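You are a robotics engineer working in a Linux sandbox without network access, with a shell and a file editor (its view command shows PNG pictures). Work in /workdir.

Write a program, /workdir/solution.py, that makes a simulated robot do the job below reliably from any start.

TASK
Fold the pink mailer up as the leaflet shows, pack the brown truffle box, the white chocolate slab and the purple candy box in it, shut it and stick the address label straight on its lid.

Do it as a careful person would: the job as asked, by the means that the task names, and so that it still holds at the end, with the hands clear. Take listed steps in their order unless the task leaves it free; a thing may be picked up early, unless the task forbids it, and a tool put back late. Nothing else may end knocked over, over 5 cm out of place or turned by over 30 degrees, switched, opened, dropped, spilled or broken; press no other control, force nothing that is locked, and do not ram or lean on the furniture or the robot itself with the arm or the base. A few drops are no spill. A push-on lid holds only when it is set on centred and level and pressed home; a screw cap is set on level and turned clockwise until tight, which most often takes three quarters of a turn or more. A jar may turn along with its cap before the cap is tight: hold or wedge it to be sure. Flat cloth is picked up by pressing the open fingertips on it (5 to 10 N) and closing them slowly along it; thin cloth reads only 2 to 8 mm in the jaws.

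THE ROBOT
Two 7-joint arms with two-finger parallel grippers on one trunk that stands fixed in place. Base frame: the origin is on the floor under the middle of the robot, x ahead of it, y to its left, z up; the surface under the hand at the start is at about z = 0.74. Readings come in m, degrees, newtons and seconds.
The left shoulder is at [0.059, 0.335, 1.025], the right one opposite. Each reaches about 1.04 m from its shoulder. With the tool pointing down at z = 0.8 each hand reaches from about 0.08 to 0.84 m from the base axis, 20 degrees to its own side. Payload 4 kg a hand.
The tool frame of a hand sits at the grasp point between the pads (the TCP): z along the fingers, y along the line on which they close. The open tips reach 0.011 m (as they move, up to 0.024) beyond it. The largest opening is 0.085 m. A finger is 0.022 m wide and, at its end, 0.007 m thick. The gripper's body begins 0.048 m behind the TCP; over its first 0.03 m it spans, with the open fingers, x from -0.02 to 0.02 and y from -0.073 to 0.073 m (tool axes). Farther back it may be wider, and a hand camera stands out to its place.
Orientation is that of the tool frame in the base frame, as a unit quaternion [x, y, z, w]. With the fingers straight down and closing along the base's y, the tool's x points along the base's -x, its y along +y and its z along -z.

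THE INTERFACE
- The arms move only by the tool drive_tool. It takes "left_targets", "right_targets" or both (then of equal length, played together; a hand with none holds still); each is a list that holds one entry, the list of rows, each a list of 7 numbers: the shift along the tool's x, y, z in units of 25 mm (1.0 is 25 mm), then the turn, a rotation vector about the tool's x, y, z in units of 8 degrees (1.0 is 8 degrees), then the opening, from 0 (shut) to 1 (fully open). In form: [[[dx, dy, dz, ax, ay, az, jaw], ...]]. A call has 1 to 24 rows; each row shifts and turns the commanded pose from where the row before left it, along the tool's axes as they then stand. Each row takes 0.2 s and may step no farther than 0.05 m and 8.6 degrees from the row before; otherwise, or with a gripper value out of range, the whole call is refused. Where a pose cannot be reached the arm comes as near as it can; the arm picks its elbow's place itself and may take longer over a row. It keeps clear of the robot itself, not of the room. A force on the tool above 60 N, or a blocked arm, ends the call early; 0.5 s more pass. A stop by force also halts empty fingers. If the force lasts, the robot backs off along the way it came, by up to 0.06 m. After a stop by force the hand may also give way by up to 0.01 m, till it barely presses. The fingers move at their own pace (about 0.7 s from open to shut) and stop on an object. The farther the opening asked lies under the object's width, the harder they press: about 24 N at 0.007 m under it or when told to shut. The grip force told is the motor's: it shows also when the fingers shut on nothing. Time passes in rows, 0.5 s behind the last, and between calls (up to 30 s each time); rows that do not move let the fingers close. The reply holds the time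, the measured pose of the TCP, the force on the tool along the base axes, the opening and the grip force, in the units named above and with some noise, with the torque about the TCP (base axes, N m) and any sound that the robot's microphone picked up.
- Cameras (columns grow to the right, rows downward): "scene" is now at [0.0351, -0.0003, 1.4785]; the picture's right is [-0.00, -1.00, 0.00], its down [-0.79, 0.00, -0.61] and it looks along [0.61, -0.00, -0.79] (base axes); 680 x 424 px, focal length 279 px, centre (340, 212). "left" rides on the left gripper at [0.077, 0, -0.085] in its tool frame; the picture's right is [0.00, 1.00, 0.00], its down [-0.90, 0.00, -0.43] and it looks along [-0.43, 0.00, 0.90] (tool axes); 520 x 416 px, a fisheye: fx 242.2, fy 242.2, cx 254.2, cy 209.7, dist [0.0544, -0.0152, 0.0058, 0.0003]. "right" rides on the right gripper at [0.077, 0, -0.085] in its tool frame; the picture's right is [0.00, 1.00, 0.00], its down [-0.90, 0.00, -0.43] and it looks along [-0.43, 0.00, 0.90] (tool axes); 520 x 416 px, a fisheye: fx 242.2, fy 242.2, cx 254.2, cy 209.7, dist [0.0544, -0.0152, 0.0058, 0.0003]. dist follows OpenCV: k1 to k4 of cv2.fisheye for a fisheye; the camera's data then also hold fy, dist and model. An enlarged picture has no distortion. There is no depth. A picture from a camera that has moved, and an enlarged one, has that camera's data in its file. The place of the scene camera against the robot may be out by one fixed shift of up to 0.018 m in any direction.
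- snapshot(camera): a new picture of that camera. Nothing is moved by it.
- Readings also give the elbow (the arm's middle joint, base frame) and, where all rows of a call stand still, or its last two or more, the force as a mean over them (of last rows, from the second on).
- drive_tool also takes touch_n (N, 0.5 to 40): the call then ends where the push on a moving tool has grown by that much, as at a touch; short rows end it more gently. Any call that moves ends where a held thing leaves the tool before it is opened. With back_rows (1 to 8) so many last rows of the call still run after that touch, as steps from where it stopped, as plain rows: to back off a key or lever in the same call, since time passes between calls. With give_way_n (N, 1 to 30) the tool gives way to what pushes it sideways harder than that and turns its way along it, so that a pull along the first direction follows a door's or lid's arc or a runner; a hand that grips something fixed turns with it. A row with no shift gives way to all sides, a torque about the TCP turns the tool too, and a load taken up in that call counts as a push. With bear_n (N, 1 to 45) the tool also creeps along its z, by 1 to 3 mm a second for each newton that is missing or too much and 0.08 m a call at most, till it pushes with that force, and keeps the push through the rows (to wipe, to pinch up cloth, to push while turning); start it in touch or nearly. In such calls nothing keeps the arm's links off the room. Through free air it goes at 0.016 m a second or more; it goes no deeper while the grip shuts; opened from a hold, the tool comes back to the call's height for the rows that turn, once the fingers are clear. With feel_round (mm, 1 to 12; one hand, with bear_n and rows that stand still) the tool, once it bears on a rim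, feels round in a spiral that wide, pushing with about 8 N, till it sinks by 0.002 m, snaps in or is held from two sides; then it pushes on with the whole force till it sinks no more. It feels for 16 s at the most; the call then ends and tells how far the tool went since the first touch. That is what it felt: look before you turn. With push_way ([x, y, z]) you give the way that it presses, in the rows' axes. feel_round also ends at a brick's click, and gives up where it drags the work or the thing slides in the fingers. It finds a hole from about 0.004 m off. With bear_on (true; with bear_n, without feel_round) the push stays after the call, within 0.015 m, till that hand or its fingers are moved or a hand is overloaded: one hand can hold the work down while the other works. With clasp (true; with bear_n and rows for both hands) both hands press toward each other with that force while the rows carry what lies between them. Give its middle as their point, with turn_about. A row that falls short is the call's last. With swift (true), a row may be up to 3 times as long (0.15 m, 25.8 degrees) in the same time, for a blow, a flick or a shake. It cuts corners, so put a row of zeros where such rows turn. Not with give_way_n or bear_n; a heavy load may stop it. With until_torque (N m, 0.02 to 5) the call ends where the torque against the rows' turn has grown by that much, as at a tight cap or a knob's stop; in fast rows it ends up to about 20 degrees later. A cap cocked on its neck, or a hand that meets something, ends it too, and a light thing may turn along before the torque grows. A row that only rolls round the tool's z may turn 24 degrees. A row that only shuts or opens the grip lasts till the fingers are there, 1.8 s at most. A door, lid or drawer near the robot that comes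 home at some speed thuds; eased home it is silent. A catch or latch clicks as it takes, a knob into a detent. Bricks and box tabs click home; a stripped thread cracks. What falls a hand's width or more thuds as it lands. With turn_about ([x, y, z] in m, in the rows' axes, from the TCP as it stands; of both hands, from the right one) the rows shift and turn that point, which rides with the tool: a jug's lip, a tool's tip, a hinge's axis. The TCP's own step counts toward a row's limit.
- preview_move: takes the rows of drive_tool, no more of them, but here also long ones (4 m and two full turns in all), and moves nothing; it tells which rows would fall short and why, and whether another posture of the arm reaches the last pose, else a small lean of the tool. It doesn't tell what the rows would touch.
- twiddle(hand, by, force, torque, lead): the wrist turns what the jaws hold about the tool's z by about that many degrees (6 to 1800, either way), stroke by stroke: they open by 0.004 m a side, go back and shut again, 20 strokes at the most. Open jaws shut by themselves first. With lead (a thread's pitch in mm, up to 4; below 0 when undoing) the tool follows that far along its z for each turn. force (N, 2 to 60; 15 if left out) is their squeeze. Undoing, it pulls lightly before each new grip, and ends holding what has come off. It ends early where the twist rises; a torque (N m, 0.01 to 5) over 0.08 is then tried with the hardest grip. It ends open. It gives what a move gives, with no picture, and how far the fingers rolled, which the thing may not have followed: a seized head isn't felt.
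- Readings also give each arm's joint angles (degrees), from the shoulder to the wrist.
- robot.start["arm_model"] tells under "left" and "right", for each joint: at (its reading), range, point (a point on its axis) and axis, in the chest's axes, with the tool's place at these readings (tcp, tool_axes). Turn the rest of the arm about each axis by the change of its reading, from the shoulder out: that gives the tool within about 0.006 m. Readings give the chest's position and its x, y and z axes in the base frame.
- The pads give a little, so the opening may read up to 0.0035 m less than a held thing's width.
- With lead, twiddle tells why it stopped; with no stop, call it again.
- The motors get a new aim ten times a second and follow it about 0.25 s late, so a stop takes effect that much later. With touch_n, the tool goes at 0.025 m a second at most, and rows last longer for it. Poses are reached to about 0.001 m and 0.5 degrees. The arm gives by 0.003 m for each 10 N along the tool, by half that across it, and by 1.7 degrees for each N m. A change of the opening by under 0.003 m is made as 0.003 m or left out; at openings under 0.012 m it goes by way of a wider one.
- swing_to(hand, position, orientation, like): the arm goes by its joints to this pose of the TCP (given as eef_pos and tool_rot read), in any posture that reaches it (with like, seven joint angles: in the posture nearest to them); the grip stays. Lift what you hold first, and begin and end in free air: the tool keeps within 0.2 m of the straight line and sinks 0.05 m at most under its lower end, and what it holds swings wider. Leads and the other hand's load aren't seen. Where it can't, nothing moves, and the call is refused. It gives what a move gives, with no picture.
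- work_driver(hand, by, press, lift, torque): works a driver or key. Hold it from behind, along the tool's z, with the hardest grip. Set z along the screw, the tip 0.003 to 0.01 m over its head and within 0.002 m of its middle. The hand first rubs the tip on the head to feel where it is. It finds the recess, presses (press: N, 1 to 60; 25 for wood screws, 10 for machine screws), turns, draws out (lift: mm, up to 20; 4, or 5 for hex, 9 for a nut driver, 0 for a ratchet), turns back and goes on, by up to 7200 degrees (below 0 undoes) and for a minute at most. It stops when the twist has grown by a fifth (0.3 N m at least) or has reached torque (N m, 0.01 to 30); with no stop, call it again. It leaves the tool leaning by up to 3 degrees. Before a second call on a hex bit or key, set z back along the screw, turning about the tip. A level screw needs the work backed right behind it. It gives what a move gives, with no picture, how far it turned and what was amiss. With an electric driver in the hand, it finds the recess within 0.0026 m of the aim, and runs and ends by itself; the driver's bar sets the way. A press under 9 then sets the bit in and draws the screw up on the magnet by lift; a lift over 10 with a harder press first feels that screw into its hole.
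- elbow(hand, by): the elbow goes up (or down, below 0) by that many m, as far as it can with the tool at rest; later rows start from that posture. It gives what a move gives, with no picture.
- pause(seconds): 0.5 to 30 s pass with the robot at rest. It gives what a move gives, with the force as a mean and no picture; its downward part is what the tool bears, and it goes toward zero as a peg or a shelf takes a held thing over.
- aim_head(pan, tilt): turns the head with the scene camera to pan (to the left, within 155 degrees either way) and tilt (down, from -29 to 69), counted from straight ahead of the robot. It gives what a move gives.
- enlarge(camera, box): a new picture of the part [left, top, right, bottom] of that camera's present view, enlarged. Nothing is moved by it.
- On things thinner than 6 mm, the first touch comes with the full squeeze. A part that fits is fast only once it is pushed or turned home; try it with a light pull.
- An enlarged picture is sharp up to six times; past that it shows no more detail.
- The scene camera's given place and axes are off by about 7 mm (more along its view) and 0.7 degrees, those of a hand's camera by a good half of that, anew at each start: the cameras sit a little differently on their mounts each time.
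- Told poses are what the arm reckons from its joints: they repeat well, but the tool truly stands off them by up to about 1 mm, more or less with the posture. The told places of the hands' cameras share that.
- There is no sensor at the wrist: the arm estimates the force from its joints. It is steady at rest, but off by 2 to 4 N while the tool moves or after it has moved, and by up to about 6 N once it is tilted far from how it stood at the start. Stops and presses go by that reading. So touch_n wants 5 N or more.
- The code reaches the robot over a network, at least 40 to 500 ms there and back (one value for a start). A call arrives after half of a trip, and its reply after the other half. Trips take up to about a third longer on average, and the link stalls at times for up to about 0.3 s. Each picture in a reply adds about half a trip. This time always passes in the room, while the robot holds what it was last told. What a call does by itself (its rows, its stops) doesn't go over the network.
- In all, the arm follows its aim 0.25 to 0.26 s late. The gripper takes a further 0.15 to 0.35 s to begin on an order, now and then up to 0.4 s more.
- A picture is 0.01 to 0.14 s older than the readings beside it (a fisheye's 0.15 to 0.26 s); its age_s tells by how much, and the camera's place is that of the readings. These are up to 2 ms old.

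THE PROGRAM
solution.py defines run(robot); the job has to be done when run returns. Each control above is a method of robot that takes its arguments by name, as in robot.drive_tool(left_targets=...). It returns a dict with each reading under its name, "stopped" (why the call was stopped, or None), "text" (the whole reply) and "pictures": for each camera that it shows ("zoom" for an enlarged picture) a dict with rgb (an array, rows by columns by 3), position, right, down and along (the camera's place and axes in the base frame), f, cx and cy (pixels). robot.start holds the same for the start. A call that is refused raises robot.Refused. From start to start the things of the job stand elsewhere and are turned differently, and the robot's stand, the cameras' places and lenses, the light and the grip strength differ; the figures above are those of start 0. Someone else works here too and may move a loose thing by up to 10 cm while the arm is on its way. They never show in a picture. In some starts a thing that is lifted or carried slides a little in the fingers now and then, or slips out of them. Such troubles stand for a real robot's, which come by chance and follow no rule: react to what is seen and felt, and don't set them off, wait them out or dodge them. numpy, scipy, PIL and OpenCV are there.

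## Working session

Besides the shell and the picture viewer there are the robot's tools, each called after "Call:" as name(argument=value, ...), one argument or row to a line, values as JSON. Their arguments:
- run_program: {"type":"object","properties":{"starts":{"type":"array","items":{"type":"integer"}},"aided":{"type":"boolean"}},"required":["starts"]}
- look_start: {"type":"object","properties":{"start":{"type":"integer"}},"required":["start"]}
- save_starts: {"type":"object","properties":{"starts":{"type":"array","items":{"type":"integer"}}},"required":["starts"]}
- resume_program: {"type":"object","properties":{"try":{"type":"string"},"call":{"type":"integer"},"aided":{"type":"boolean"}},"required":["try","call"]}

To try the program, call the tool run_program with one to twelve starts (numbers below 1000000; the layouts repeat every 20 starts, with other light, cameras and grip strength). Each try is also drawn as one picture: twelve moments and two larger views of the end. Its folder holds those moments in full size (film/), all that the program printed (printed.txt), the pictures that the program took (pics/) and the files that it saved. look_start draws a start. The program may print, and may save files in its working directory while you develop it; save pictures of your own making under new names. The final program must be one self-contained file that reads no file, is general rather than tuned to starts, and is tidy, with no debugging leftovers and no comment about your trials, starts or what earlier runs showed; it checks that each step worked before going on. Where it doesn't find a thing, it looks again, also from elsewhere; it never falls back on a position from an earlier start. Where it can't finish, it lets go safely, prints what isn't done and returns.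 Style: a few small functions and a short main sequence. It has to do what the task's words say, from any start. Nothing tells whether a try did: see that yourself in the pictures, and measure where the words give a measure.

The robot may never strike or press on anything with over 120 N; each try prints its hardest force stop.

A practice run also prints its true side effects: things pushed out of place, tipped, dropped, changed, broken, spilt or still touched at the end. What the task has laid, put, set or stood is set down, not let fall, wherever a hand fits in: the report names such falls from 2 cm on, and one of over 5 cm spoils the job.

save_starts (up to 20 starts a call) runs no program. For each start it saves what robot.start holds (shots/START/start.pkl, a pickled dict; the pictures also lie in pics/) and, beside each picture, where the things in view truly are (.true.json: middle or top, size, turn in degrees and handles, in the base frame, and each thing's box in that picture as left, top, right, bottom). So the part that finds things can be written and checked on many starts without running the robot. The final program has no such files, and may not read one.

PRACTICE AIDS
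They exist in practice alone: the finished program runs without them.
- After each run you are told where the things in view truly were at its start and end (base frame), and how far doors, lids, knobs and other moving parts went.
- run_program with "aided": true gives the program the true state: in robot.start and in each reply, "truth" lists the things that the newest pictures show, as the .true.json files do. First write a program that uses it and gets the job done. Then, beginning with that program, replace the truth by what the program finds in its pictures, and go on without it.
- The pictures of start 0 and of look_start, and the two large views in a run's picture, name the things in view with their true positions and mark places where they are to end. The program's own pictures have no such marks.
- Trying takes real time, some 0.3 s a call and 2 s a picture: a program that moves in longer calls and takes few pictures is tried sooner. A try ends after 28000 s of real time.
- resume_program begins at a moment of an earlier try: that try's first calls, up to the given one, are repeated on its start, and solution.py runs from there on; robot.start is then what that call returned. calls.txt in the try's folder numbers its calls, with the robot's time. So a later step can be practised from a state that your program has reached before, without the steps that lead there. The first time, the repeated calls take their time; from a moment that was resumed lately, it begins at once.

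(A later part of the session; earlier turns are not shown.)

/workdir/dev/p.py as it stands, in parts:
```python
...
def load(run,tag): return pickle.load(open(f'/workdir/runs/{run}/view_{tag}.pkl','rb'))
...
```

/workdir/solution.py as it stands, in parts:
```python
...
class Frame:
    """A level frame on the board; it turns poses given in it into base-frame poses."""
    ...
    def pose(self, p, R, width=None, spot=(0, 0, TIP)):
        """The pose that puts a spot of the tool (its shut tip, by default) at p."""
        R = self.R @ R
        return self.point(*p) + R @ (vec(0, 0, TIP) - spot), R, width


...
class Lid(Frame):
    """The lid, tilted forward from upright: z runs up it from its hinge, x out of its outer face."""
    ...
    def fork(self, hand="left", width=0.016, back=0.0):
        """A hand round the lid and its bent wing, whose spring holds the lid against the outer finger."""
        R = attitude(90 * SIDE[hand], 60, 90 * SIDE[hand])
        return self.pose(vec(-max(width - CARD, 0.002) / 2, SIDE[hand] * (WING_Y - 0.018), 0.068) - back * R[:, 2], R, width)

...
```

```bash
cd /workdir; cat src/f_pack.py; sed -n '/^def match_print/,/^def [a-z_]*(/p' src/c_see.py; grep -n '^def \|^class ' src/c_see.py
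```

```text
ITEM_X = 0.004                        # the items lie side by side across the mailer, clear of where the flap goes in
CLEAR_OF_TUCKS = (-0.048, -0.08), (0.06, 0.063)
PACK_ROOM = [(-0.1, -0.135, 0.11, 0.175)]
GRIPS = [(14, 0), (21, 0), (28, 0), (14, 0.012), (21, 0.012), (28, 0.012), (14, -0.012), (21, -0.012)]  # lean, shift along the item


def item_grip(item, grip, width, up=0.0):
    """The left hand astride an item, its fingertips just over what that lies on."""
    lean, along = grip
    return item.pose((along, 0, 0.0012 + 0.011 * np.sin(np.radians(lean)) + up), attitude(0, lean, 180), width, (0, 0, finger_reach(0.04)))


def beside(box, width=None):
    """Where the left hand passes between the items and the open mailer."""
    return box.pose((-0.01, 0.22, 0.15), attitude(0, 5, 180), width)


def over(box):
    return box.pose((-0.02, 0, 0.16), attitude(0, 12, 180), OPEN)


def look_in(arms, scene):
    """Takes the left hand up from where it is and over the open mailer, and looks in."""
    _, y, z = scene.box.local(arms.aim["left"][0])
    via = [arms.shifted("left", (0, 0, max(0, 0.14 - z))), *[beside(scene.box)] * int(y > 0.2)]
    scene.approach("left", MAILER, lambda box: {"left": over(box)}, *via)
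    return scene.latest


def crowding(scene, name, point):
    """By how much an item at a point lies too near for the open hand: to the mailer with its wings, and to another item."""
    x, y, _ = scene.box.local(point)
    from_mailer = min(np.hypot(max(abs(x) - HALF_X, 0), max(abs(y) - HALF_Y, 0)), np.hypot(x - HALF_X, max(abs(y) - 0.135, 0)))
    from_items = min(np.linalg.norm(scene.places[each].origin - point) for each in ITEMS if each != name)
    return max(0, 0.07 - from_mailer), max(0, 0.085 - from_items)


def awkward(scene, pose):
    """How hard a pose is for the left hand: by its reach, its roll and its camera's nearness to the raised lid."""
    x, y, _ = scene.box.local(pose[0] + pose[1] @ (0.08, 0, -0.125))
    from_lid = np.hypot(max(abs(x - 0.07) - 0.02, 0), max(abs(y) - 0.135, 0))
    roll = split_attitude("left", pose[1])[1]
    return (10 * strain("left", wrist_at(raised(pose, 0.06)), 0.36, 0.66) + 10 * max(0, 0.07 - from_lid)
            + 0.0005 * abs(roll) + 0.03 * max(-5 - roll, roll - 230, 0))


def ways_round(item):
    return [Frame(item.origin, item.yaw + flip) for flip in (0, 180)]


def choose_grip(scene, name):
    """The way round and the grip in which an item is easy to take, clear of the other items."""
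    others = scene.footprints(name)

    def cost(choice):
        place, (lean, along) = choice
        from_others = (abs(place.local(others)[:, :2] - (along - 0.003, 0)) - (0.015, 0.04)).max(axis=1).min()
        return awkward(scene, item_grip(*choice, 0)) + 40 * max(0, 0.004 - from_others) + 0.004 * lean + 5 * abs(along)
    return min(((place, grip) for place in ways_round(scene.places[name]) for grip in GRIPS), key=cost)


def take_item(arms, scene, name):
    """Picks an item up across its width; gives the grip if it holds it."""
    width = ITEMS[name][1]
    scene.places[name], grip = choose_grip(scene, name)
    arms.expect("")  #dev
    item = scene.approach("left", name, lambda item: {"left": item_grip(item, grip, OPEN, 0.12)}, beside(scene.box, OPEN))
    if crowding(scene, name, item.origin)[0] > 0.007:
        return None
    arms.ignore(name)  #dev
    arms.go("left", item_grip(item, grip, width + 0.013, 0.035))
    there = scene.spot(scene.view("left"), name) and scene.places[name].near(item, 0.008, 8)
    if there and arms.go("left", item_grip(item, grip, None, 0.025), item_grip(item, grip, None), touch_n=10):
        arms.go("left", *jaws(width - 0.008, 1.0))
        arms.log("took", ["left"])  #dev
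        if arms.holds("left", width) and arms.go("left", *[item_grip(item, grip, None, up) for up in (0.005, 0.02, 0.12)], carrying=True):
            return grip
    arms.go("left", *jaws(width + 0.013, 0.4), item_grip(item, grip, None, 0.12))


def true_grip(arms, view, name, grip):
    """The grip on the held item as a view shows it: the item may have slid along in the fingers."""
    p, R, _ = item_grip(HOME, grip, 0)
    top = Frame((0, 0, 0), 0)
    top.R = arms.rot("left") @ R.T
    top.origin = arms.tip("left") + top.R @ ((0, 0, ITEMS[name][2]) - p)
    score, seen = match_print(view, PRINTS[name], top, (-2, 0, 2, 178, 180, 182), 75)
    arms.out("  in hand %.2f" % score, top.local(seen.origin) * 1000)  #dev
    return grip[0], grip[1] - top.local(seen.origin)[0] * (score > 0.55)


def put_item(arms, scene, name, grip, y):
    """Sets the held item down on the mailer's floor; tells whether it was held all the way."""
    width, box = ITEMS[name][1], scene.box
    if not arms.go("left", beside(box), carrying=True):
        return False
    seen = scene.approach("left", MAILER, lambda box: {"left": beside(box)})
    box = box if seen.near(box, 0.007, 2) else seen       # the look from above was the sharper one
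    scene.places[MAILER], grip = box, true_grip(arms, scene.latest, name, grip)
    spot = Frame(box.point(ITEM_X, y, CARD), box.yaw)
    way = [box.pose((-0.02, 0.1, 0.13), attitude(0, grip[0], 180)), *[item_grip(spot, grip, None, up) for up in (0.09, 0.05, 0.025)]]
    if not (arms.holds("left", width) and arms.go("left", *way, carrying=True)):
        return False
    arms.go("left", item_grip(spot, grip, None, -0.001), touch_n=8, carrying=True)
    arms.log("set", ["left"])  #dev
    held = arms.holds("left", width)
    arms.go("left", *jaws(width + 0.007), item_grip(spot, grip, None, 0.035))
    return held


def push_item(arms, box, name, y):
    """Pushes an item from near the middle of the floor out to one side."""
    def finger(y, z):
        return box.pose((ITEM_X, y, z), attitude(0, 14, 180), 0)
    side = np.sign(y)
    arms.go("left", *stay(finger(-0.018 * side, 0.04), 0.6), finger(-0.018 * side, 0.009))
    arms.go("left", finger(y - side * (ITEMS[name][1] / 2 + 0.0098), 0.009), finger(0.01 * side, 0.012), finger(0, 0.04), step=0.012)


def drag_item(arms, scene, name, y):
    """Slides a packed item to a place across the floor, and straightens it, with a fingertip on its top."""
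    box, item = scene.box, scene.places[name]
    start = box.local(item.origin) * (1, 1, 0)
    way, outmost = (ITEM_X, y, 0) - start, vec(start[0], max(start[1], y, key=abs), 0)
    grip = start + np.clip(outmost, (-0.025, -0.051, 0), (0.025, 0.051, 0)) - outmost
    end = grip + way * (1 + 0.003 / max(0.003, np.linalg.norm(way)))
    toward, twist = -np.copysign(152, outmost[1]), np.clip(wrap(box.yaw - item.yaw, 180), -30, 30) / 2

    def finger(p, z, roll):
        return box.pose((*p[:2], z), attitude(roll, 20, toward), 0)
    arms.go("left", *stay(finger(grip + 0.02 * unit(toward), 0.14, -twist), 0.6), finger(grip, 0.06, -twist))
    arms.go("left", finger(grip, 0.045, -twist), finger(grip, 0.012, -twist), touch_n=6)
    z = box.local(arms.aim["left"][0])[2] - 0.006
    arms.log("on item", ["left"])  #dev
    arms.go("left", finger(grip, z, -twist), finger(end, z, twist), finger(end, z + 0.025, twist), step=0.012)
    arms.placed(name, y)  #dev
    scene.spot(look_in(arms, scene), name)
    arms.items()  #dev


def move_mailer(arms, scene, goal):
    """Takes the open mailer by its left wall and slides it, with what is in it, to a place."""
    def grip(box, width=0.0, z=0.036):
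        return side_grip(box, width=width, z=z)
    look_in(arms, scene)
    box, moving = scene.box, [MAILER, *scene.packed()]
    arms.expect("LOW LWT LIW LFE LBE")  #dev
    arms.go("left", *stay(grip(box, 0.03, 0.14), 0.4), grip(box, 0.03), *stay(grip(box), 1.0))
    arms.log("by wall", ["left"])  #dev
    arms.expect_none([box, goal], [(-0.06, -0.135, 0.06, 0.093)])  #dev
    if arms.holds("left", DOUBLE):
        arms.go("left", grip(goal), grip(goal), step=0.02)
        for name in moving:
            scene.places[name] = Frame(goal.point(*box.local(scene.places[name].origin)), scene.places[name].yaw + goal.yaw - box.yaw)
    arms.expect("LOW LWT LIW LFE LBE")  #dev
    arms.go("left", *jaws(0.025, 0.6), arms.backed("left", 0.1))
    look_in(arms, scene)
    arms.log("moved", ["left"])  #dev


def push_clear(arms, scene, name):
    """Pushes an item that lies too near another one lengthwise into the open."""
    item, behind, others = scene.places[name], -ITEMS[name][0] / 2 - 0.022, scene.footprints(name)

    def fingers(place, far, up):
        return item_grip(place, (14, behind + far), 0.012, up)

    def cost(choice):
        place, far = choice
        x, y, _ = place.local(others).T
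        in_lane = ((abs(y) < 0.018) & (x > behind - 0.015) & (x < far)).any()
        crowded = sum(crowding(scene, name, place.point(far, 0, 0))) + crowding(scene, name, place.point(behind, 0, 0))[0]
        return (far + 0.2 * in_lane + 8 * crowded + 8 * max(0, scene.off_board(place.point(far, 0, 0)) + 0.04)
                + max(awkward(scene, fingers(place, at, 0)) for at in (0, far)))
    place, far = min(((place, far) for place in ways_round(item) for far in (0.03, 0.05, 0.07, 0.09)), key=cost)
    arms.out("push clear", place.yaw, far)  #dev
    arms.fly({"left": [beside(scene.box, 0.012), fingers(place, 0, 0.15)]})
    arms.ignore(name)  #dev
    if arms.go("left", fingers(place, 0, 0.035)) and arms.go("left", fingers(place, 0, 0.005), touch_n=8):
        arms.go("left", fingers(place, far + 0.011, 0.005), fingers(place, far, 0.005), step=0.012)
        scene.places[name] = Frame(place.point(far, 0, 0), item.yaw)
    arms.go("left", arms.shifted("left", (0, 0, 0.12)))


def make_room(arms, scene, name):
    """Parts an item from the mailer, or from another item, if it lies too near for the hand."""
    by_mailer, by_item = crowding(scene, name, scene.places[name].origin)
    if by_mailer:
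        move_mailer(arms, scene, roomy(scene, PACK_ROOM, *scene.box.origin[:2], 0, poses=[("left", over(HOME))]))
    elif by_item:
        push_clear(arms, scene, name)


def pack_item(arms, scene, name, y):
    """Brings an item into the mailer, and to a place across its floor."""
    for attempt in range(6):
        if attempt:
            make_room(arms, scene, name)
        grip = take_item(arms, scene, name)
        if grip and put_item(arms, scene, name, grip, 0.018 * np.sign(y)) and y:
            push_item(arms, scene.box, name, y)
        scene.places[name] = Frame((*arms.tip("left")[:2], scene.top), scene.places[name].yaw)
        arms.placed(name, y)  #dev
        if not scene.spot(look_in(arms, scene), name):
            scene.seek("left", name)
        arms.items()  #dev
        if name in scene.packed():
            break
    else:
        raise Failed(f"the {name} cannot be got into the mailer")
    for attempt in range(4):
        if not scene.places[name].near(Frame(scene.box.point(ITEM_X, y, 0), scene.box.yaw), 0.009, 10):
            drag_item(arms, scene, name, y)


def in_the_way(scene, name):
    """Whether a packed item lies where a wing or the flap has to go."""
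    edges = scene.box.local(scene.footprint(name))[:, :2]
    return (edges < CLEAR_OF_TUCKS[0]).any() or (edges > CLEAR_OF_TUCKS[1]).any()


def pack(arms, scene):
    """Packs the items with room for the fingers between them, then closes them up clear of the lid's wings."""
    look_in(arms, scene)
    for name, y in ((TRUFFLES, -0.055), (SLAB, 0.057), (CANDY, 0)):
        pack_item(arms, scene, name, y)
    if not scene.box.near(scene.middle, 0.025, 8):
        move_mailer(arms, scene, scene.middle)
    for attempt in range(8):
        if not all([scene.spot(scene.latest, name) and name in scene.packed() for name in ITEMS]):
            look_in(arms, scene)
            continue
        astray = [(name, y) for name, y in ((SLAB, 0.036), (TRUFFLES, -0.053), (CANDY, -0.008)) if in_the_way(scene, name)]
        if not astray:
            return
        drag_item(arms, scene, *astray[0])
    raise Failed("the items are not all seen in the mailer, clear of its lid")
def match_print(view, design, plane, turns=range(-10, 11), span=55, step=0.6):
    """How well a print matches a view at best, and where: on a frame's plane, within a span (mm) and some turns of it."""
    template, n = draw_print(design, step), int(span / step)
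    dy, dx = template.shape[0] // 2, template.shape[1] // 2
    grid = np.stack(np.meshgrid(*[np.arange(-n, n + 1) * step / 1000] * 2, 0), -1)[:, :, 0]
    plan, out = sample(view.tones, view.pixels(plane.origin + grid @ plane.R.T)), []
    for by in turns:
        image = cv2.warpAffine(plan, cv2.getRotationMatrix2D((n, n), by, 1), plan.shape[:2])
        tint = cv2.blur(image, (2 * dx + 1, 2 * dy + 1))[dy:-dy, dx:-dx] - template.mean((0, 1))
        score = cv2.matchTemplate(image, template, cv2.TM_CCOEFF_NORMED) - np.maximum(np.hypot(tint[..., 1], tint[..., 2]) - 0.2, 0)
        _, best, _, (column, row) = cv2.minMaxLoc(score)
        out.append((best, Frame(plane.point(*rz(by) @ grid[row + dy, column + dx]), plane.yaw + by)))
    return max(out, key=lambda pair: pair[0])


def find_board(views, z):
3:def tones(rgb):
9:class View:
54:def sample(image, pixels):
58:def card_edges(view, outlines, span):
82:def fit_mailer(views, box, folds, mount=None):
117:def search_mailer(view, board, folds):
137:def draw_print(design, step):
148:def match_print(view, design, plane, turns=range(-10, 11), span=55, step=0.6):
163:def find_board(views, z):
```

```bash
cd /workdir; grep -E 'heard|^palm|^squeeze ' runs/058_start84/log.txt runs/058_start99/log.txt | cut -c1-120; python3 - <<'E'
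import pickle,glob,numpy as np
for f in sorted(glob.glob('runs/058_start83/view_*.pkl')):
    d=pickle.load(open(f,'rb')); r=d['read']
    print(f[-7:-4],int(d['clock']),d['where'][-3:],np.round(r['left_joint angles']).astype(int).tolist(),np.round(r['right_joint angles']).astype(int).tolist())
E
ls runs/058_start83 | head -20; sed -n 150,155p runs/058_start83/calls.txt | cut -c1-200; head -c 600 runs/058_start83/aims.txt
```

```text
runs/058_start84/log.txt:squeeze  t198 l -19,89,23 F1,1,-1 w9.2 | d2,-1,2 y0 BW=87 FW=90 LBE=90 LFE=90 LIW=109 LOW=90 LW
runs/058_start84/log.txt:NOTE t205 heard: click, click
runs/058_start84/log.txt:palm     t205 l 31,89,17 F-7,1,38 w10.9 | d2,-1,1 y0 BW=88 FW=89 LBE=90 LFE=90 LIW=86 LOW=90 LW
runs/058_start84/log.txt:NOTE t275 heard: click, click
runs/058_start84/log.txt:squeeze  t275 r -19,-90,25 F-1,-3,4 w9.2 | d0,-0,1 y-0 LBE=90 LFE=90 LIW=88 LOW=90 LWT=93 RBE=9
runs/058_start84/log.txt:NOTE t351 heard: thud | stopped in row 4 (left hand): the held thing left the tool
runs/058_start99/log.txt:NOTE t175 heard: click, click
runs/058_start99/log.txt:squeeze  t175 l -21,91,21 F-3,2,2 w9.6 | d1,1,4 y-0 tilt1 BW=90 FW=88 LBE=90 LFE=90 LIW=100 LOW
runs/058_start99/log.txt:squeeze  t241 r -19,-90,22 F-0,-2,-1 w9.2 | d0,0,3 y1 LBE=90 LFE=90 LIW=99 LOW=90 LWT=82 RBE=90
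runs/058_start99/log.txt:NOTE t248 heard: click, click
runs/058_start99/log.txt:palm     t248 r 31,-89,18 F-8,-7,36 w9.9 | d0,0,2 y1 LBE=90 LFE=90 LIW=99 LOW=90 LWT=82 RBE=90 
01l 7 ['<module>', 'run', 'survey'] [-24, 26, -23, 85, 10, 71, 45] [-36, 39, -78, 92, 38, 81, 134]
02r 12 ['<module>', 'run', 'survey'] [-24, 26, -23, 85, 10, 71, 45] [-26, 26, -26, 85, 12, 71, 44]
03l 16 ['run', 'survey', 'two_views'] [42, 35, 11, 60, -7, 81, -32] [-26, 26, -26, 85, 12, 71, 43]
04l 21 ['run', 'survey', 'two_views'] [28, 56, -50, 53, 40, 85, 94] [-26, 26, -26, 85, 12, 71, 43]
05r 34 ['run', 'survey', 'two_views'] [-28, 27, -30, 85, 14, 72, 42] [41, 30, 31, 72, -15, 82, -11]
06r 37 ['run', 'survey', 'two_views'] [-28, 27, -30, 85, 14, 71, 42] [-14, 57, -85, 89, 57, 86, 87]
07l 44 ['raise_front', 'take_edge', 'approach'] [40, 38, -36, 96, 37, 54, -3] [-42, 70, -64, 121, 38, 18, 57]
08l 67 ['fold_box', 'raise_front', 'approach'] [30, 43, -18, 58, 12, 81, -35] [-42, 34, -55, 85, 28, 76, 29]
09l 71 ['raise_back', 'take_edge', 'approach'] [4, 37, -22, 92, 6, 52, -14] [19, 44, -53, 135, 89, 58, 28]
10l 105 ['fold_box', 'raise_back', 'approach'] [-8, 34, -28, 93, -12, 55, 4] [22, 49, -49, 136, 96, 60, 20]
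11r 113 ['fold_box', 'take_front', 'approach'] [-25, 26, -24, 86, 11, 71, 44] [-35, 82, -92, 62, 48, 96, 142]
12l 124 ['fold_side', 'fold_ears', 'approach'] [-27, 44, -62, 105, 17, 37, 118] [-39, 57, -70, 124, 57, 36, 30]
13l 145 ['raise_side', 'take_edge', 'approach'] [2, 32, -38, 107, 20, 43, 127] [-39, 57, -70, 124, 57, 35, 30]
14l 170 ['fold_box', 'fold_side', 'approach'] [-18, 34, -59, 110, 20, 40, 129] [-39, 57, -70, 124, 57, 35, 30]
15r 203 ['fold_side', 'fold_ears', 'approach'] [33, 36, -12, 114, 35, 25, 110] [-51, 79, -105, 106, 60, 75, 95]
16r 225 ['raise_side', 'take_edge', 'approach'] [33, 36, -12, 114, 36, 25, 109] [-41, 66, -96, 115, 64, 78, 103]
17r 243 ['fold_box', 'fold_side', 'approach'] [33, 36, -11, 114, 36, 25, 109] [-48, 70, -105, 115, 60, 76, 108]
18l 280 ['pack', 'look_in', 'approach'] [44, 41, -20, 72, 26, 65, 110] [-49, 48, -82, 85, 47, 87, 13]
19l 284 ['pack_item', 'take_item', 'approach'] [79, 28, 53, 116, -12, 55, 67] [-49, 48, -82, 85, 47, 87, 13]
20l 286 ['pack', 'pack_item', 'take_item'] [71, 38, 44, 120, -21, 41, 73] [-49, 48, -82, 85, 47, 87, 13]
21l 298 ['pack_item', 'put_item', 'approach'] [48, 26, 22, 99, -9, 52, 157] [-49, 48, -82, 85, 47, 87, 13]
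22l 312 ['pack_item', 'look_in', 'approach'] [67, 40, 23, 73, -6, 61, 133] [-49, 48, -82, 85, 47, 87, 13]
23l 322 ['drag_item', 'look_in', 'approach'] [66, 42, 22, 70, -5, 63, 129] [-49, 48, -82, 85, 47, 87, 13]
24l 325 ['pack_item', 'take_item', 'approach'] [36, 40, 26, 84, -12, 48, 151] [-49, 48, -82, 85, 47, 87, 13]
25l 328 ['pack', 'pack_item', 'take_item'] [33, 46, 22, 88, -13, 37, 151] [-49, 48, -82, 85, 47, 87, 13]
26l 338 ['pack_item', 'put_item', 'approach'] [47, 26, 20, 99, -7, 52, 153] [-49, 48, -82, 85, 47, 87, 13]
27l 352 ['pack_item', 'look_in', 'approach'] [66, 41, 22, 71, -6, 62, 130] [-49, 48, -82, 85, 47, 87, 13]
28l 356 ['pack_item', 'take_item', 'approach'] [60, 31, 53, 110, -14, 53, 87] [-49, 48, -82, 85, 47, 87, 13]
29l 359 ['pack', 'pack_item', 'take_item'] [54, 41, 45, 115, -22, 40, 91] [-49, 48, -82, 85, 47, 87, 13]
30l 370 ['pack_item', 'put_item', 'approach'] [48, 26, 22, 99, -9, 52, 154] [-49, 48, -82, 85, 47, 87, 13]
31l 379 ['pack_item', 'look_in', 'approach'] [67, 42, 24, 70, -8, 63, 131] [-49, 48, -82, 85, 47, 87, 13]
32l 392 ['drag_item', 'look_in', 'approach'] [66, 42, 23, 70, -6, 63, 130] [-49, 48, -82, 85, 47, 87, 13]
33l 404 ['drag_item', 'look_in', 'approach'] [65, 42, 21, 70, -5, 63, 129] [-49, 48, -82, 85, 47, 87, 13]
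34l 416 ['drag_item', 'look_in', 'approach'] [64, 41, 19, 70, -4, 63, 128] [-49, 48, -82, 85, 47, 87, 13]
aims.txt
calls.txt
film
film.png
joints.txt
log.txt
pics
printed.txt
solution.py
view_01l.pkl
view_02r.pkl
view_03l.pkl
view_04l.pkl
view_05r.pkl
view_06r.pkl
view_07l.pkl
view_08l.pkl
view_09l.pkl
view_10l.pkl
view_11r.pkl
150 356.8 s snapshot
151 359.1 s drive_tool
152 359.3 s snapshot
153 362.2 s drive_tool
154 364.5 s drive_tool
155 366.2 s drive_tool
{'clock': 1.1, 'aim': {}}
{'clock': 7.0, 'aim': {'left': ([0.5287, 0.1268, 0.98], [-0.001, 1.0, 0.0, 0.0], 0.085), 'right': ([0.47505, -0.2642, 0.9761], [0.0, 1.0, 0.0, 0.001], 0.085)}, 'places': {}, 'board': [0.53, -0.03, 0.748], 'folds': {}, 'mounts': {'left': [0.0, 0.0, 0.0, 0.0, 0.0, 0.0], 'right': [0.0, 0.0, 0.0, 0.0, 0.0, 0.0]}}
{'clock': 7.0, 'aim': {'left': ([0.51966, 0.39971, 0.9701], [0.924137, -0.382057, 0.0, 0.002], 0.085), 'right': ([0.47505, -0.2642, 0.9761], [0.0, 1.0, 0.0, 0.001], 0.085)}, 'places': {}, 'board': [0.53, -0.03, 0.748], 'folds': {}, 'mounts': {'left': [0.0, 0.0, 0
```

```bash
cd /workdir; sed -n '/def box(s)/,/def log(s/p' dev/dbg.py | cut -c1-260; cat dev/kin.py | cut -c1-200; cat dev/odd.py | cut -c1-200
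```

```text
    def box(s): return s.scene.places.get(MAILER,HOME)
    def force(s,h): return vec(*s.read[h+'_contact_force'])
    def holds(s,h,t): return s.fake or super().holds(h,t)
    def move(s,ways,step=0.04,carrying=False,**o):
        r=super().move(ways,step,carrying,**o)
        if s.fake and o.get('touch_n')==7: s.read['left_eef_pos']=s.robot.lift(ZB+CARD-s.tip('left')[2]); s.aim['left']=(s.tip('left'),*s.aim['left'][1:]); return False
        return r
    def note(s,r):
        super().note(r); s.tr(r); s.calls+=1
        if s.fake: return r
        st=dict(clock=round(s.read['clock'],1),aim={h:(p.round(5).tolist(),Rotation.from_matrix(R).as_quat().round(6).tolist(),float(w)) for h,(p,R,w) in s.aim.items()})
        if s.scene: st.update(places={n:(f.origin.round(5).tolist(),float(f.yaw)) for n,f in s.scene.places.items()},board=s.scene.board.origin.tolist(),folds=dict(s.scene.folds),mounts={h:m.tolist() for h,m in s.scene.mounts.items()})
        open('aims.txt','a').write(repr(st)+'\n')
        open('joints.txt','a').write('%.1f %s %s\n'%(s.read['clock'],np.round(s.read['left_joint angles']).astype(int).tolist(),np.round(s.read['right_joint angles']).astype(int).tolist()))
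        notes=[l for l in r['text'].split('\n') if l and not l.startswith(('stops so far','clock','left_','right_','chest','head','left joints','right joints'))]
        if notes and not r.get('pictures'): s.out('NOTE t%.0f'%s.read['clock'],' | '.join(notes)[:200].replace('; the commanded pose is now the measured one',''), *[np.round(s.read[h+'_joint angles']).tolist() for h in HANDS if h+' hand out' in r['text']])
        return r
    def out(s,*a):
        a=[np.round(x,1) if isinstance(x,np.ndarray) else round(x,2) if isinstance(x,float) else x for x in a]
        if s.fake: print(*a)
        else: print(*a,file=open('log.txt','a'))
    def tr(s,r):
        s.now={t['name']:t for t in r.get('truth',[])}; s.T.update(s.now)
    def tbox(s): m=s.T[MAILER]; return Frame((*m['centre'][:2],ZB),s.box.yaw+wrap(m['yaw']+90-s.box.yaw))
    def see(s,at=(0.03,0,0.05),r=0.2):
        if s.fake: return
        P=s.box.point(*at); c=s.robot.start['pictures']['scene'] if 'scene' in s.robot.start.get('pictures',{}) else s.robot.snapshot(camera='scene')['pictures']['scene']
        u=_proj(c,P); k=r*c['f']/((P-c['position'])@c['along'])
        s.tr(s.robot.enlarge(camera='scene',box=[int(u[0]-k),int(u[1]-k*.7),int(u[0]+k),int(u[1]+k*.7)]))
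    def ignore(s,n):
        if s.fake: s.robot.off.add(n)
    def placed(s,n,y):
        if s.fake: s.scene.places[n]=Frame(s.box.point(ITEM_X,y,CARD),s.box.yaw)
    def items(s):
        if s.fake or MAILER not in s.T: return
        F=s.tbox(); s.out('items',[(n.split()[1],*np.round(F.local(s.T[n]['centre'])*1000).astype(int).tolist(),round(wrap(s.T[n]['yaw']-F.yaw,180)),s.T[n].get('tilt')) for n in ITEMS if n in s.T])
    def label(s,tag,F):
        if s.fake or LABEL not in s.T: return
        t=s.T[LABEL]; s.out('  label',tag,'t%.0f'%s.read['clock'],F.local(t['centre'])*1000,'yaw',float(wrap(t['yaw']+90-F.yaw)),'tilt',t.get('tilt'),LABEL in s.now,'R',F.local(s.tip('right'))*1000,np.round(s.force('right')),'w%.1f'%(s.width('right')*1000),'L'
    def log(s,tag,hands=HANDS):
import pickle, numpy as np
from scipy.spatial.transform import Rotation as Rot
AM=pickle.load(open('/workdir/shots/0/start.pkl','rb'))['arm_model']
CH=np.array([0,0,1.0249])
def rod(a,t):
    K=np.array([[0,-a[2],a[1]],[a[2],0,-a[0]],[-a[1],a[0],0]]); return np.eye(3)+np.sin(t)*K+(1-np.cos(t))*K@K
def fk(h,q):
    m=AM[h]; R=np.eye(3); t=np.zeros(3); P=[];A=[]
    for p,a,q0,qi in zip(np.array(m['point']),np.array(m['axis']),m['at'],q):
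        a=a/np.linalg.norm(a); P.append(R@p+t+CH); A.append(R@a)
        Q=rod(a,np.radians(qi-q0)); t=t+R@(p-Q@p); R=R@Q
    return R@np.array(m['tcp'])+t+CH, R@np.array(m['tool_axes']).T, np.array(P), np.array(A)
def ik(h,p,R,q,it=60,null=True):
    q=np.array(q,float); lo,hi=np.array(AM[h]['range']).T
    for _ in range(it):
        c,Rc,P,A=fk(h,q)
        e=np.r_[p-c,0.3*Rot.from_matrix(R@Rc.T).as_rotvec()]
        J=np.vstack([np.cross(A,c-P).T,0.3*A.T])
        Ji=J.T@np.linalg.inv(J@J.T+1e-4*np.eye(6)); d=Ji@e
        if null:
            m=np.minimum(q-lo,hi-q); g=np.where(m<25,(25-m)/25,0)*np.sign((lo+hi)/2-q)*0.05
            d+=(np.eye(7)-Ji@J)@g
        q=np.clip(q+np.degrees(d*min(1,0.2/(np.abs(d).max()+1e-9))),lo,hi)
        if np.linalg.norm(e)<2e-4 and _>3: break
    return q,np.linalg.norm(e)
"""prints only what is unusual in the logs of a run"""
import sys,glob,re
for d in sorted(glob.glob(f'/workdir/runs/{sys.argv[1]}*'),key=lambda s:int(s.split('start')[-1])):
    L=open(d+'/log.txt').read().split('\n'); out=[]; n={}
    for l in L:
        w=l.split()
        if not w: continue
        n[w[0]]=n.get(w[0],0)+1
        if w[0]=='see':
            m=re.search(r'err (\S+),(\S+),(\S+)',l); late=int(w[1][:2])>6
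            if 'MISSED' in l and late or 'FELL' in l: out.append(l)
            elif m and late and w[2]!='feeder':
                e=[abs(float(x)) for x in m.groups()]
                if max(e[:2])>(3.2 if w[2]=='mailer' and 'lid=9' not in l else 5.5) or e[2]>(1.5 if w[2]=='mailer' else 5) or w[2]=='mailer' and float(w[3])<.7: out.append(l)
        elif w[0]=='NOTE' and 'changed by as much' not in l and not l.endswith('click, click'): out.append(l)
        elif w[0]=='touch': t=w[1]
        elif 'MISSED' in l or w[0] in('pinch','squeeze') and re.search(r'w(0\.\d|1[2-9]|[2-9]\d)\.?\d?( \||$)',l) and 0: out.append(l)
    print('==',d.split('/')[-1],'touch',t,' '.join(f'{k}x{n[k]}' for k,v in dict(lift=4,pinch=5,peak=1,squeeze=2,palm=2,took=3,on=2,clamped=1,outer=2).items() if n.get(k,v)>v), [l for l in L if l.star
    for l in out: print(l[:190])
```

```bash
cd /workdir; awk '$1>412' runs/058_start83/joints.txt | cut -d']' -f1 | tr '\n' ';'; echo; echo; for r in 058_start99 058_start80 052_start63 048_start3; do echo $r; t=$(grep -E '^(deep|flap) ' runs/$r/log.txt | head -1 | sed -E 's/.* t([0-9]+) .*/\1/'); awk -v t=$t '$1>t-8 && $1<t+55' runs/$r/joints.txt | cut -d']' -f1 | uniq -f1 | tr -d ',' | tr '\n' ';'; echo; done; python3 -c "
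import sys; sys.path.insert(0,'dev'); import kin; print(kin.AM['left']['range'])"
```

```text
412.8 [65, 52, 19, 80, -8, 33, 125;414.6 [64, 49, 17, 82, -6, 33, 129;416.2 [64, 41, 19, 70, -4, 63, 128;416.2 [64, 41, 19, 70, -4, 63, 128;422.8 [7, 38, 8, 104, -77, 68, 139;426.2 [16, 46, 4, 102, -86, 60, 142;429.4 [16, 46, 4, 102, -87, 60, 142;433.3 [15, 46, 4, 102, -87, 60, 142;435.7 [15, 46, 4, 102, -87, 60, 142;439.9 [15, 46, 4, 102, -87, 60, 142;442.2 [15, 46, 4, 102, -87, 60, 142;444.7 [15, 46, 4, 102, -87, 60, 142;448.3 [15, 46, 4, 102, -87, 60, 142;450.9 [5, 45, 9, 97, -76, 71, 139;454.7 [15, 46, 3, 103, -88, 59, 144;457.2 [15, 46, 3, 103, -88, 59, 144;459.9 [15, 46, 3, 103, -88, 59, 144;463.2 [69, 83, 72, 135, -154, 118, 175;464.4 [69, 83, 72, 135, -154, 117, 175;467.0 [70, 83, 72, 135, -154, 117, 175;469.1 [69, 84, 72, 134, -154, 117, 175;470.5 [69, 83, 72, 134, -154, 117, 175;471.4 [70, 85, 72, 135, -156, 117, 175;473.4 [70, 85, 72, 135, -156, 117, 175;474.5 [70, 85, 71, 135, -158, 118, 176;478.4 [70, 86, 70, 135, -159, 118, 177;479.9 [71, 85, 71, 135, -158, 117, 176;482.4 [71, 85, 71, 135, -158, 117, 176;484.4 [71, 85, 71, 136, -157, 117, 176;487.6 [31, 64, 116, 83, -64, 116, 109;489.1 [31, 64, 116, 83, -64, 116, 109;

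058_start99
361.4 [-37 69 -77 100 11 33 72;364.6 [-25 72 -71 99 13 22 71;367.1 [-25 73 -71 99 13 22 71;389.1 [-37 74 -76 92 13 39 76;392.7 [-25 73 -70 100 14 20 70;401.0 [-16 70 -49 131 31 -45 98;404.7 [-16 70 -49 131 30 -45 98;408.1 [-10 81 -39 134 39 -70 121;410.6 [-9 81 -39 134 39 -70 121;415.5 [-24 44 -70 105 34 42 75;
058_start80
379.2 [-36 54 -53 98 -29 44 109;382.3 [-25 61 -54 100 -30 30 111;396.0 [-25 62 -54 100 -30 30 111;403.8 [-26 62 -55 100 -30 29 111;406.1 [-34 59 -50 91 -26 48 110;409.7 [-26 62 -55 101 -30 28 111;417.3 [-36 89 -71 133 0 -31 146;423.2 [-35 89 -70 133 0 -31 146;424.4 [-35 89 -70 132 0 -31 146;425.7 [-34 100 -59 136 28 -45 153;427.5 [-34 100 -59 136 28 -46 153;431.1 [-20 30 -46 108 -1 38 111;434.9 [-20 30 -46 108 0 38 111;
052_start63
489.6 [-9 48 -12 94 -62 62 134;492.8 [-4 51 -12 92 -66 57 135;497.0 [0 49 -17 100 -73 48 139;499.2 [0 49 -17 100 -74 48 140;501.8 [0 49 -18 100 -74 48 140;515.1 [-26 85 -69 131 3 -37 136;522.1 [-25 98 -60 134 26 -53 151;523.9 [-25 98 -60 134 26 -54 151;528.0 [-10 29 -40 106 -4 36 109;537.6 [36 50 -26 50 20 83 114;539.4 [36 50 -26 51 20 83 114;
048_start3
381.8 [67 41 24 72 -7 62 133;385.7 [8 48 13 93 -76 76 139;389.2 [12 51 11 91 -79 71 139;393.6 [18 48 8 99 -86 64 142;396.0 [18 48 8 99 -86 64 143;414.9 [-23 84 -67 129 6 -37 132;416.4 [-23 83 -67 129 6 -37 132;419.0 [-23 84 -67 129 6 -37 132;421.3 [-23 83 -67 129 6 -37 132;422.9 [-21 96 -58 132 28 -54 146;429.4 [-8 30 -40 104 -3 37 107;440.6 [36 52 -30 46 24 86 113;
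[[-175.0, 175.0], [-126.0, 126.0], [-175.0, 175.0], [2.0, 145.0], [-175.0, 175.0], [-117.0, 117.0], [-175.0, 175.0]]
```

```bash
cd /workdir; cat > dev/posture.py <<'E'
import sys,numpy as np,importlib.util
sys.path.insert(0,'/workdir/dev'); import kin
sp=importlib.util.spec_from_file_location('solution','/workdir/solution.py'); S=importlib.util.module_from_spec(sp); sp.loader.exec_module(S)
def tcp(pose): return pose[0]-S.TIP*pose[1][:,2],pose[1]
def lower(q,box):
    out=[]; 
    for t in range(0,70,3):
        q,e=kin.ik('left',*tcp(S.Lid(box,t).fork()),q,it=25); out.append(q)
    return np.array(out),e
def swivel(q):
    P=kin.fk('left',q)[2]; return P[3]
if __name__=='__main__':
    for q,y in (([15,46,3,103,-88,59,144],-.12),([-26,62,-55,101,-30,28,111],-.07),([-25,73,-70,100,14,20,70],-.12),([0,49,-18,100,-74,48,140],-.12)):
        Q,e=lower(q,S.Frame((.47,y,.748),0)); print(q,'->',Q[16].round(),Q[-1].round(),round(e,4),'elbow',swivel(q).round(2),swivel(Q[16]).round(2))
    for x in (.47,.52):
      for y in (-.12,.03):
        box=S.Frame((x,y,.748),0); print('box',x,y); seen=[]
        for like in ([15,46,3,103,-88,59,144],[-10,50,-30,100,-60,45,130],[-26,62,-55,101,-30,28,111],[-25,73,-70,100,14,20,70],[-25,90,-90,100,60,25,30],[-20,105,-105,100,80,35,10],[-25,90,-90,100,-120,-25,-150],[-25,73,-70,100,-166,-20,-110],[-26,62,-55,101,150,-28,-69],[-10,50,-30,100,120,-45,-50]):
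            q,e=kin.ik('left',*tcp(S.Lid(box,0).fork()),like,null=False)
            Q,e=lower(q,box); lo,hi=np.array(kin.AM['left']['range']).T
            print(q.round().astype(int),'->',Q[16].round().astype(int),Q[-1].round().astype(int),'margin %d'%np.minimum(Q-lo,hi-Q).min(),'travel %d'%np.abs(np.diff(Q[:17],axis=0)).max(1).sum(),'e%.3f'%e)
E
python3 dev/posture.py
```

```text
[15, 46, 3, 103, -88, 59, 144] -> [  66.   86.   74.  135. -151.  117.  175.] [  72.  103.   66.  140. -175.  117.  175.] 0.1429 elbow [0.35 0.26 1.32] [ 0.24 -0.05  1.05]
[-26, 62, -55, 101, -30, 28, 111] -> [-36.  89. -70. 133.  -0. -31. 145.] [-36. 101. -60. 136.  27. -44. 155.] 0.0 elbow [0.39 0.5  1.23] [0.39 0.58 1.04]
[-25, 73, -70, 100, 14, 20, 70] -> [-16.  69. -49. 132.  30. -45.  98.] [-10.  81. -38. 134.  39. -70. 121.] 0.0 elbow [0.42 0.51 1.15] [0.43 0.45 1.18]
[0, 49, -18, 100, -74, 48, 140] -> [  66.   86.   74.  135. -151.  117.  175.] [  72.  103.   66.  140. -175.  117.  175.] 0.1429 elbow [0.38 0.34 1.3 ] [ 0.24 -0.05  1.05]
box 0.47 -0.12
[ 14  46   4 102 -84  61 143] -> [  66   86   74  135 -151  117  175] [  72  103   66  140 -175  117  175] margin 0 travel 118 e0.143
[ -8  52 -32 101 -65  38 135] -> [  66   86   74  135 -151  117  175] [  72  103   66  140 -175  117  175] margin 0 travel 181 e0.143
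[-20  63 -56 100 -31  23 110] -> [-26  88 -70 131   1 -38 140] [-25 100 -61 134  25 -52 153] margin 10 travel 61 e0.000
[-25  73 -71 100  14  21  70] -> [-16  69 -49 132  30 -45  98] [-10  81 -38 134  39 -70 121] margin 10 travel 65 e0.000
[-27  88 -89 100  60  33  33] -> [ -2  58 -28 132  42 -58  75] [  4  72 -21 135  42 -83 104] margin 10 travel 101 e0.000
[ -25  100 -104  100   77   48   23] -> [-29 109 -90 131 152  46   3] [-33 126 -83 134 175  46  22] margin 0 travel 74 e0.003
[ -27   88  -89  100 -120  -33 -147] -> [  -2   58  -28  132 -138   57 -104] [   4   72  -21  135 -139   83  -76] margin 10 travel 98 e0.000
[ -25   73  -71  100 -166  -21 -110] -> [ -13   66  -44  132 -146   48  -89] [  -6   78  -34  134 -140   73  -64] margin 10 travel 69 e0.000
[-20  62 -56 100 149 -23 -70] -> [-28  98 -80 131 165  40 -17] [-33 126 -83 134 175  46  22] margin 0 travel 66 e0.003
[ -8  52 -32 101 115 -38 -45] -> [ -1  58 -26 132  42 -59  74] [  5  72 -20 135  42 -84 103] margin 10 travel 119 e0.000
box 0.47 0.03
[  0  46   9 103 -72  73 149] -> [-55  88 -70 133  -8 -13 159] [-59 102 -60 136  30 -21 158] margin 0 travel 138 e0.000
[-23  50 -26 102 -54  53 137] -> [-55  88 -70 133  -8 -13 159] [-59 102 -60 136  30 -21 158] margin 1 travel 98 e0.000
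[-38  61 -53 102 -26  38 114] -> [-55  87 -69 133  -2 -12 153] [-59 101 -60 136  31 -21 157] margin 8 travel 52 e0.000
[-45  76 -75 102  16  36  78] -> [-52  79 -60 133  44 -17 105] [-51  89 -48 136  57 -34 126] margin 8 travel 52 e0.000
[-46  94 -97 102  53  50  47] -> [-58 104 -84 133 122  26  33] [-65 117 -73 136 151  21  40] margin 8 travel 69 e0.000
[ -43  105 -110  102   66   62   38] -> [-58 109 -89 133 117  33  40] [-66 118 -74 136 147  22  45] margin 8 travel 52 e0.000
[ -46   94  -97  102 -127  -50 -133] -> [ -58  104  -84  133  -58  -26 -147] [ -65  117  -73  136  -28  -21 -140] margin 8 travel 69 e0.000
[ -45   76  -75  102 -164  -36 -102] -> [ -50   76  -58  133 -129   20  -84] [ -48   86  -44  136 -119   39  -59] margin 8 travel 57 e0.000
[-38  61 -53 102 154 -39 -66] -> [-56  91 -73 133 158  14  -6] [-64 113 -70 136 162  19  29] margin 8 travel 59 e0.000
[-23  50 -26 102 126 -53 -43] -> [-40  64 -40 134  69 -38  74] [-38  78 -31 137  68 -56 110] margin 8 travel 117 e0.000
box 0.52 -0.12
[ 13  50   5  91 -80  63 136] -> [  62   85   75  126 -151  117  174] [  68  101   70  130 -175  117  175] margin 0 travel 120 e0.087
[ -6  54 -28  90 -59  44 127] -> [-29  92 -76 123 -12 -28 156] [-28 101 -66 126  21 -40 155] margin 0 travel 116 e0.000
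[-17  63 -51  90 -30  31 107] -> [-28  87 -71 123  -2 -27 142] [-28 100 -65 126  23 -40 153] margin 18 travel 59 e0.000
[-23  75 -71  90  14  29  72] -> [-20  71 -53 123  33 -34  96] [-15  80 -43 126  41 -58 117] margin 18 travel 62 e0.000
[-25  91 -93  89  57  41  40] -> [-30 103 -86 123 149  34   2] [-33 121 -84 126 171  38  20] margin 3 travel 93 e0.000
[ -22  101 -107   90   73   53   32] -> [-30 109 -93 123 142  40  14] [-33 122 -85 126 170  38  22] margin 3 travel 69 e0.000
[ -25   91  -93   90 -123  -41 -140] -> [ -29  113  -97  123  -41  -43 -160] [ -33  123  -86  126  -11  -38 -156] margin 2 travel 86 e0.000
[ -23   75  -71   90 -166  -29 -108] -> [ -17   68  -48  123 -142   37  -92] [ -11   77  -38  127 -137   62  -69] margin 13 travel 67 e0.000
[-17  63 -51  90 150 -31 -73] -> [-29  94 -79 123 162  29 -17] [-33 119 -83 126 174  37  16] margin 1 travel 64 e0.000
[ -6  54 -28  90 121 -44 -53] -> [ -7  59 -31 123  48 -48  69] [ -1  70 -24 127  45 -73  98] margin 18 travel 122 e0.000
box 0.52 0.03
[  0  50   9  93 -71  76 142] -> [-53  87 -71 124 -12  -6 161] [-57 102 -66 128  26 -14 157] margin 0 travel 133 e0.000
[-20  53 -24  92 -51  57 131] -> [-53  87 -71 124 -12  -6 161] [-57 102 -66 128  26 -14 157] margin 1 travel 94 e0.000
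[-33  62 -50  91 -25  45 111] -> [-53  86 -70 124  -5  -6 153] [-57 102 -66 128  27 -14 157] margin 17 travel 52 e0.000
[-41  77 -75  91  16  43  79] -> [-51  82 -66 124  43  -7 104] [-52  92 -56 128  58 -24 121] margin 16 travel 49 e0.000
[-41  95 -99  91  52  55  52] -> [-55 103 -86 124 108  23  46] [-61 115 -78 128 138  18  50] margin 10 travel 58 e0.000
[ -38  104 -112   91   65   66   44] -> [-55 108 -91 124 106  30  51] [-61 116 -78 128 135  19  54] margin 9 travel 46 e0.000
[ -41   95  -99   91 -128  -55 -128] -> [ -55  103  -86  124  -71  -23 -134] [ -61  115  -77  128  -41  -18 -130] margin 10 travel 58 e0.000
[ -41   77  -75   91 -164  -42 -101] -> [ -51   81  -65  124 -128    9  -86] [ -49   88  -52  128 -117   30  -66] margin 14 travel 53 e0.000
[-33  62 -50  91 155 -45 -69] -> [-53  88 -72 124 156   6  -7] [-60 110 -73 128 160  13  26] margin 14 travel 60 e0.000
[-20  53 -24  92 129 -57 -49] -> [-43  68 -49 125  76 -27  65] [-40  78 -38 128  70 -46 102] margin 16 travel 114 e0.000
```

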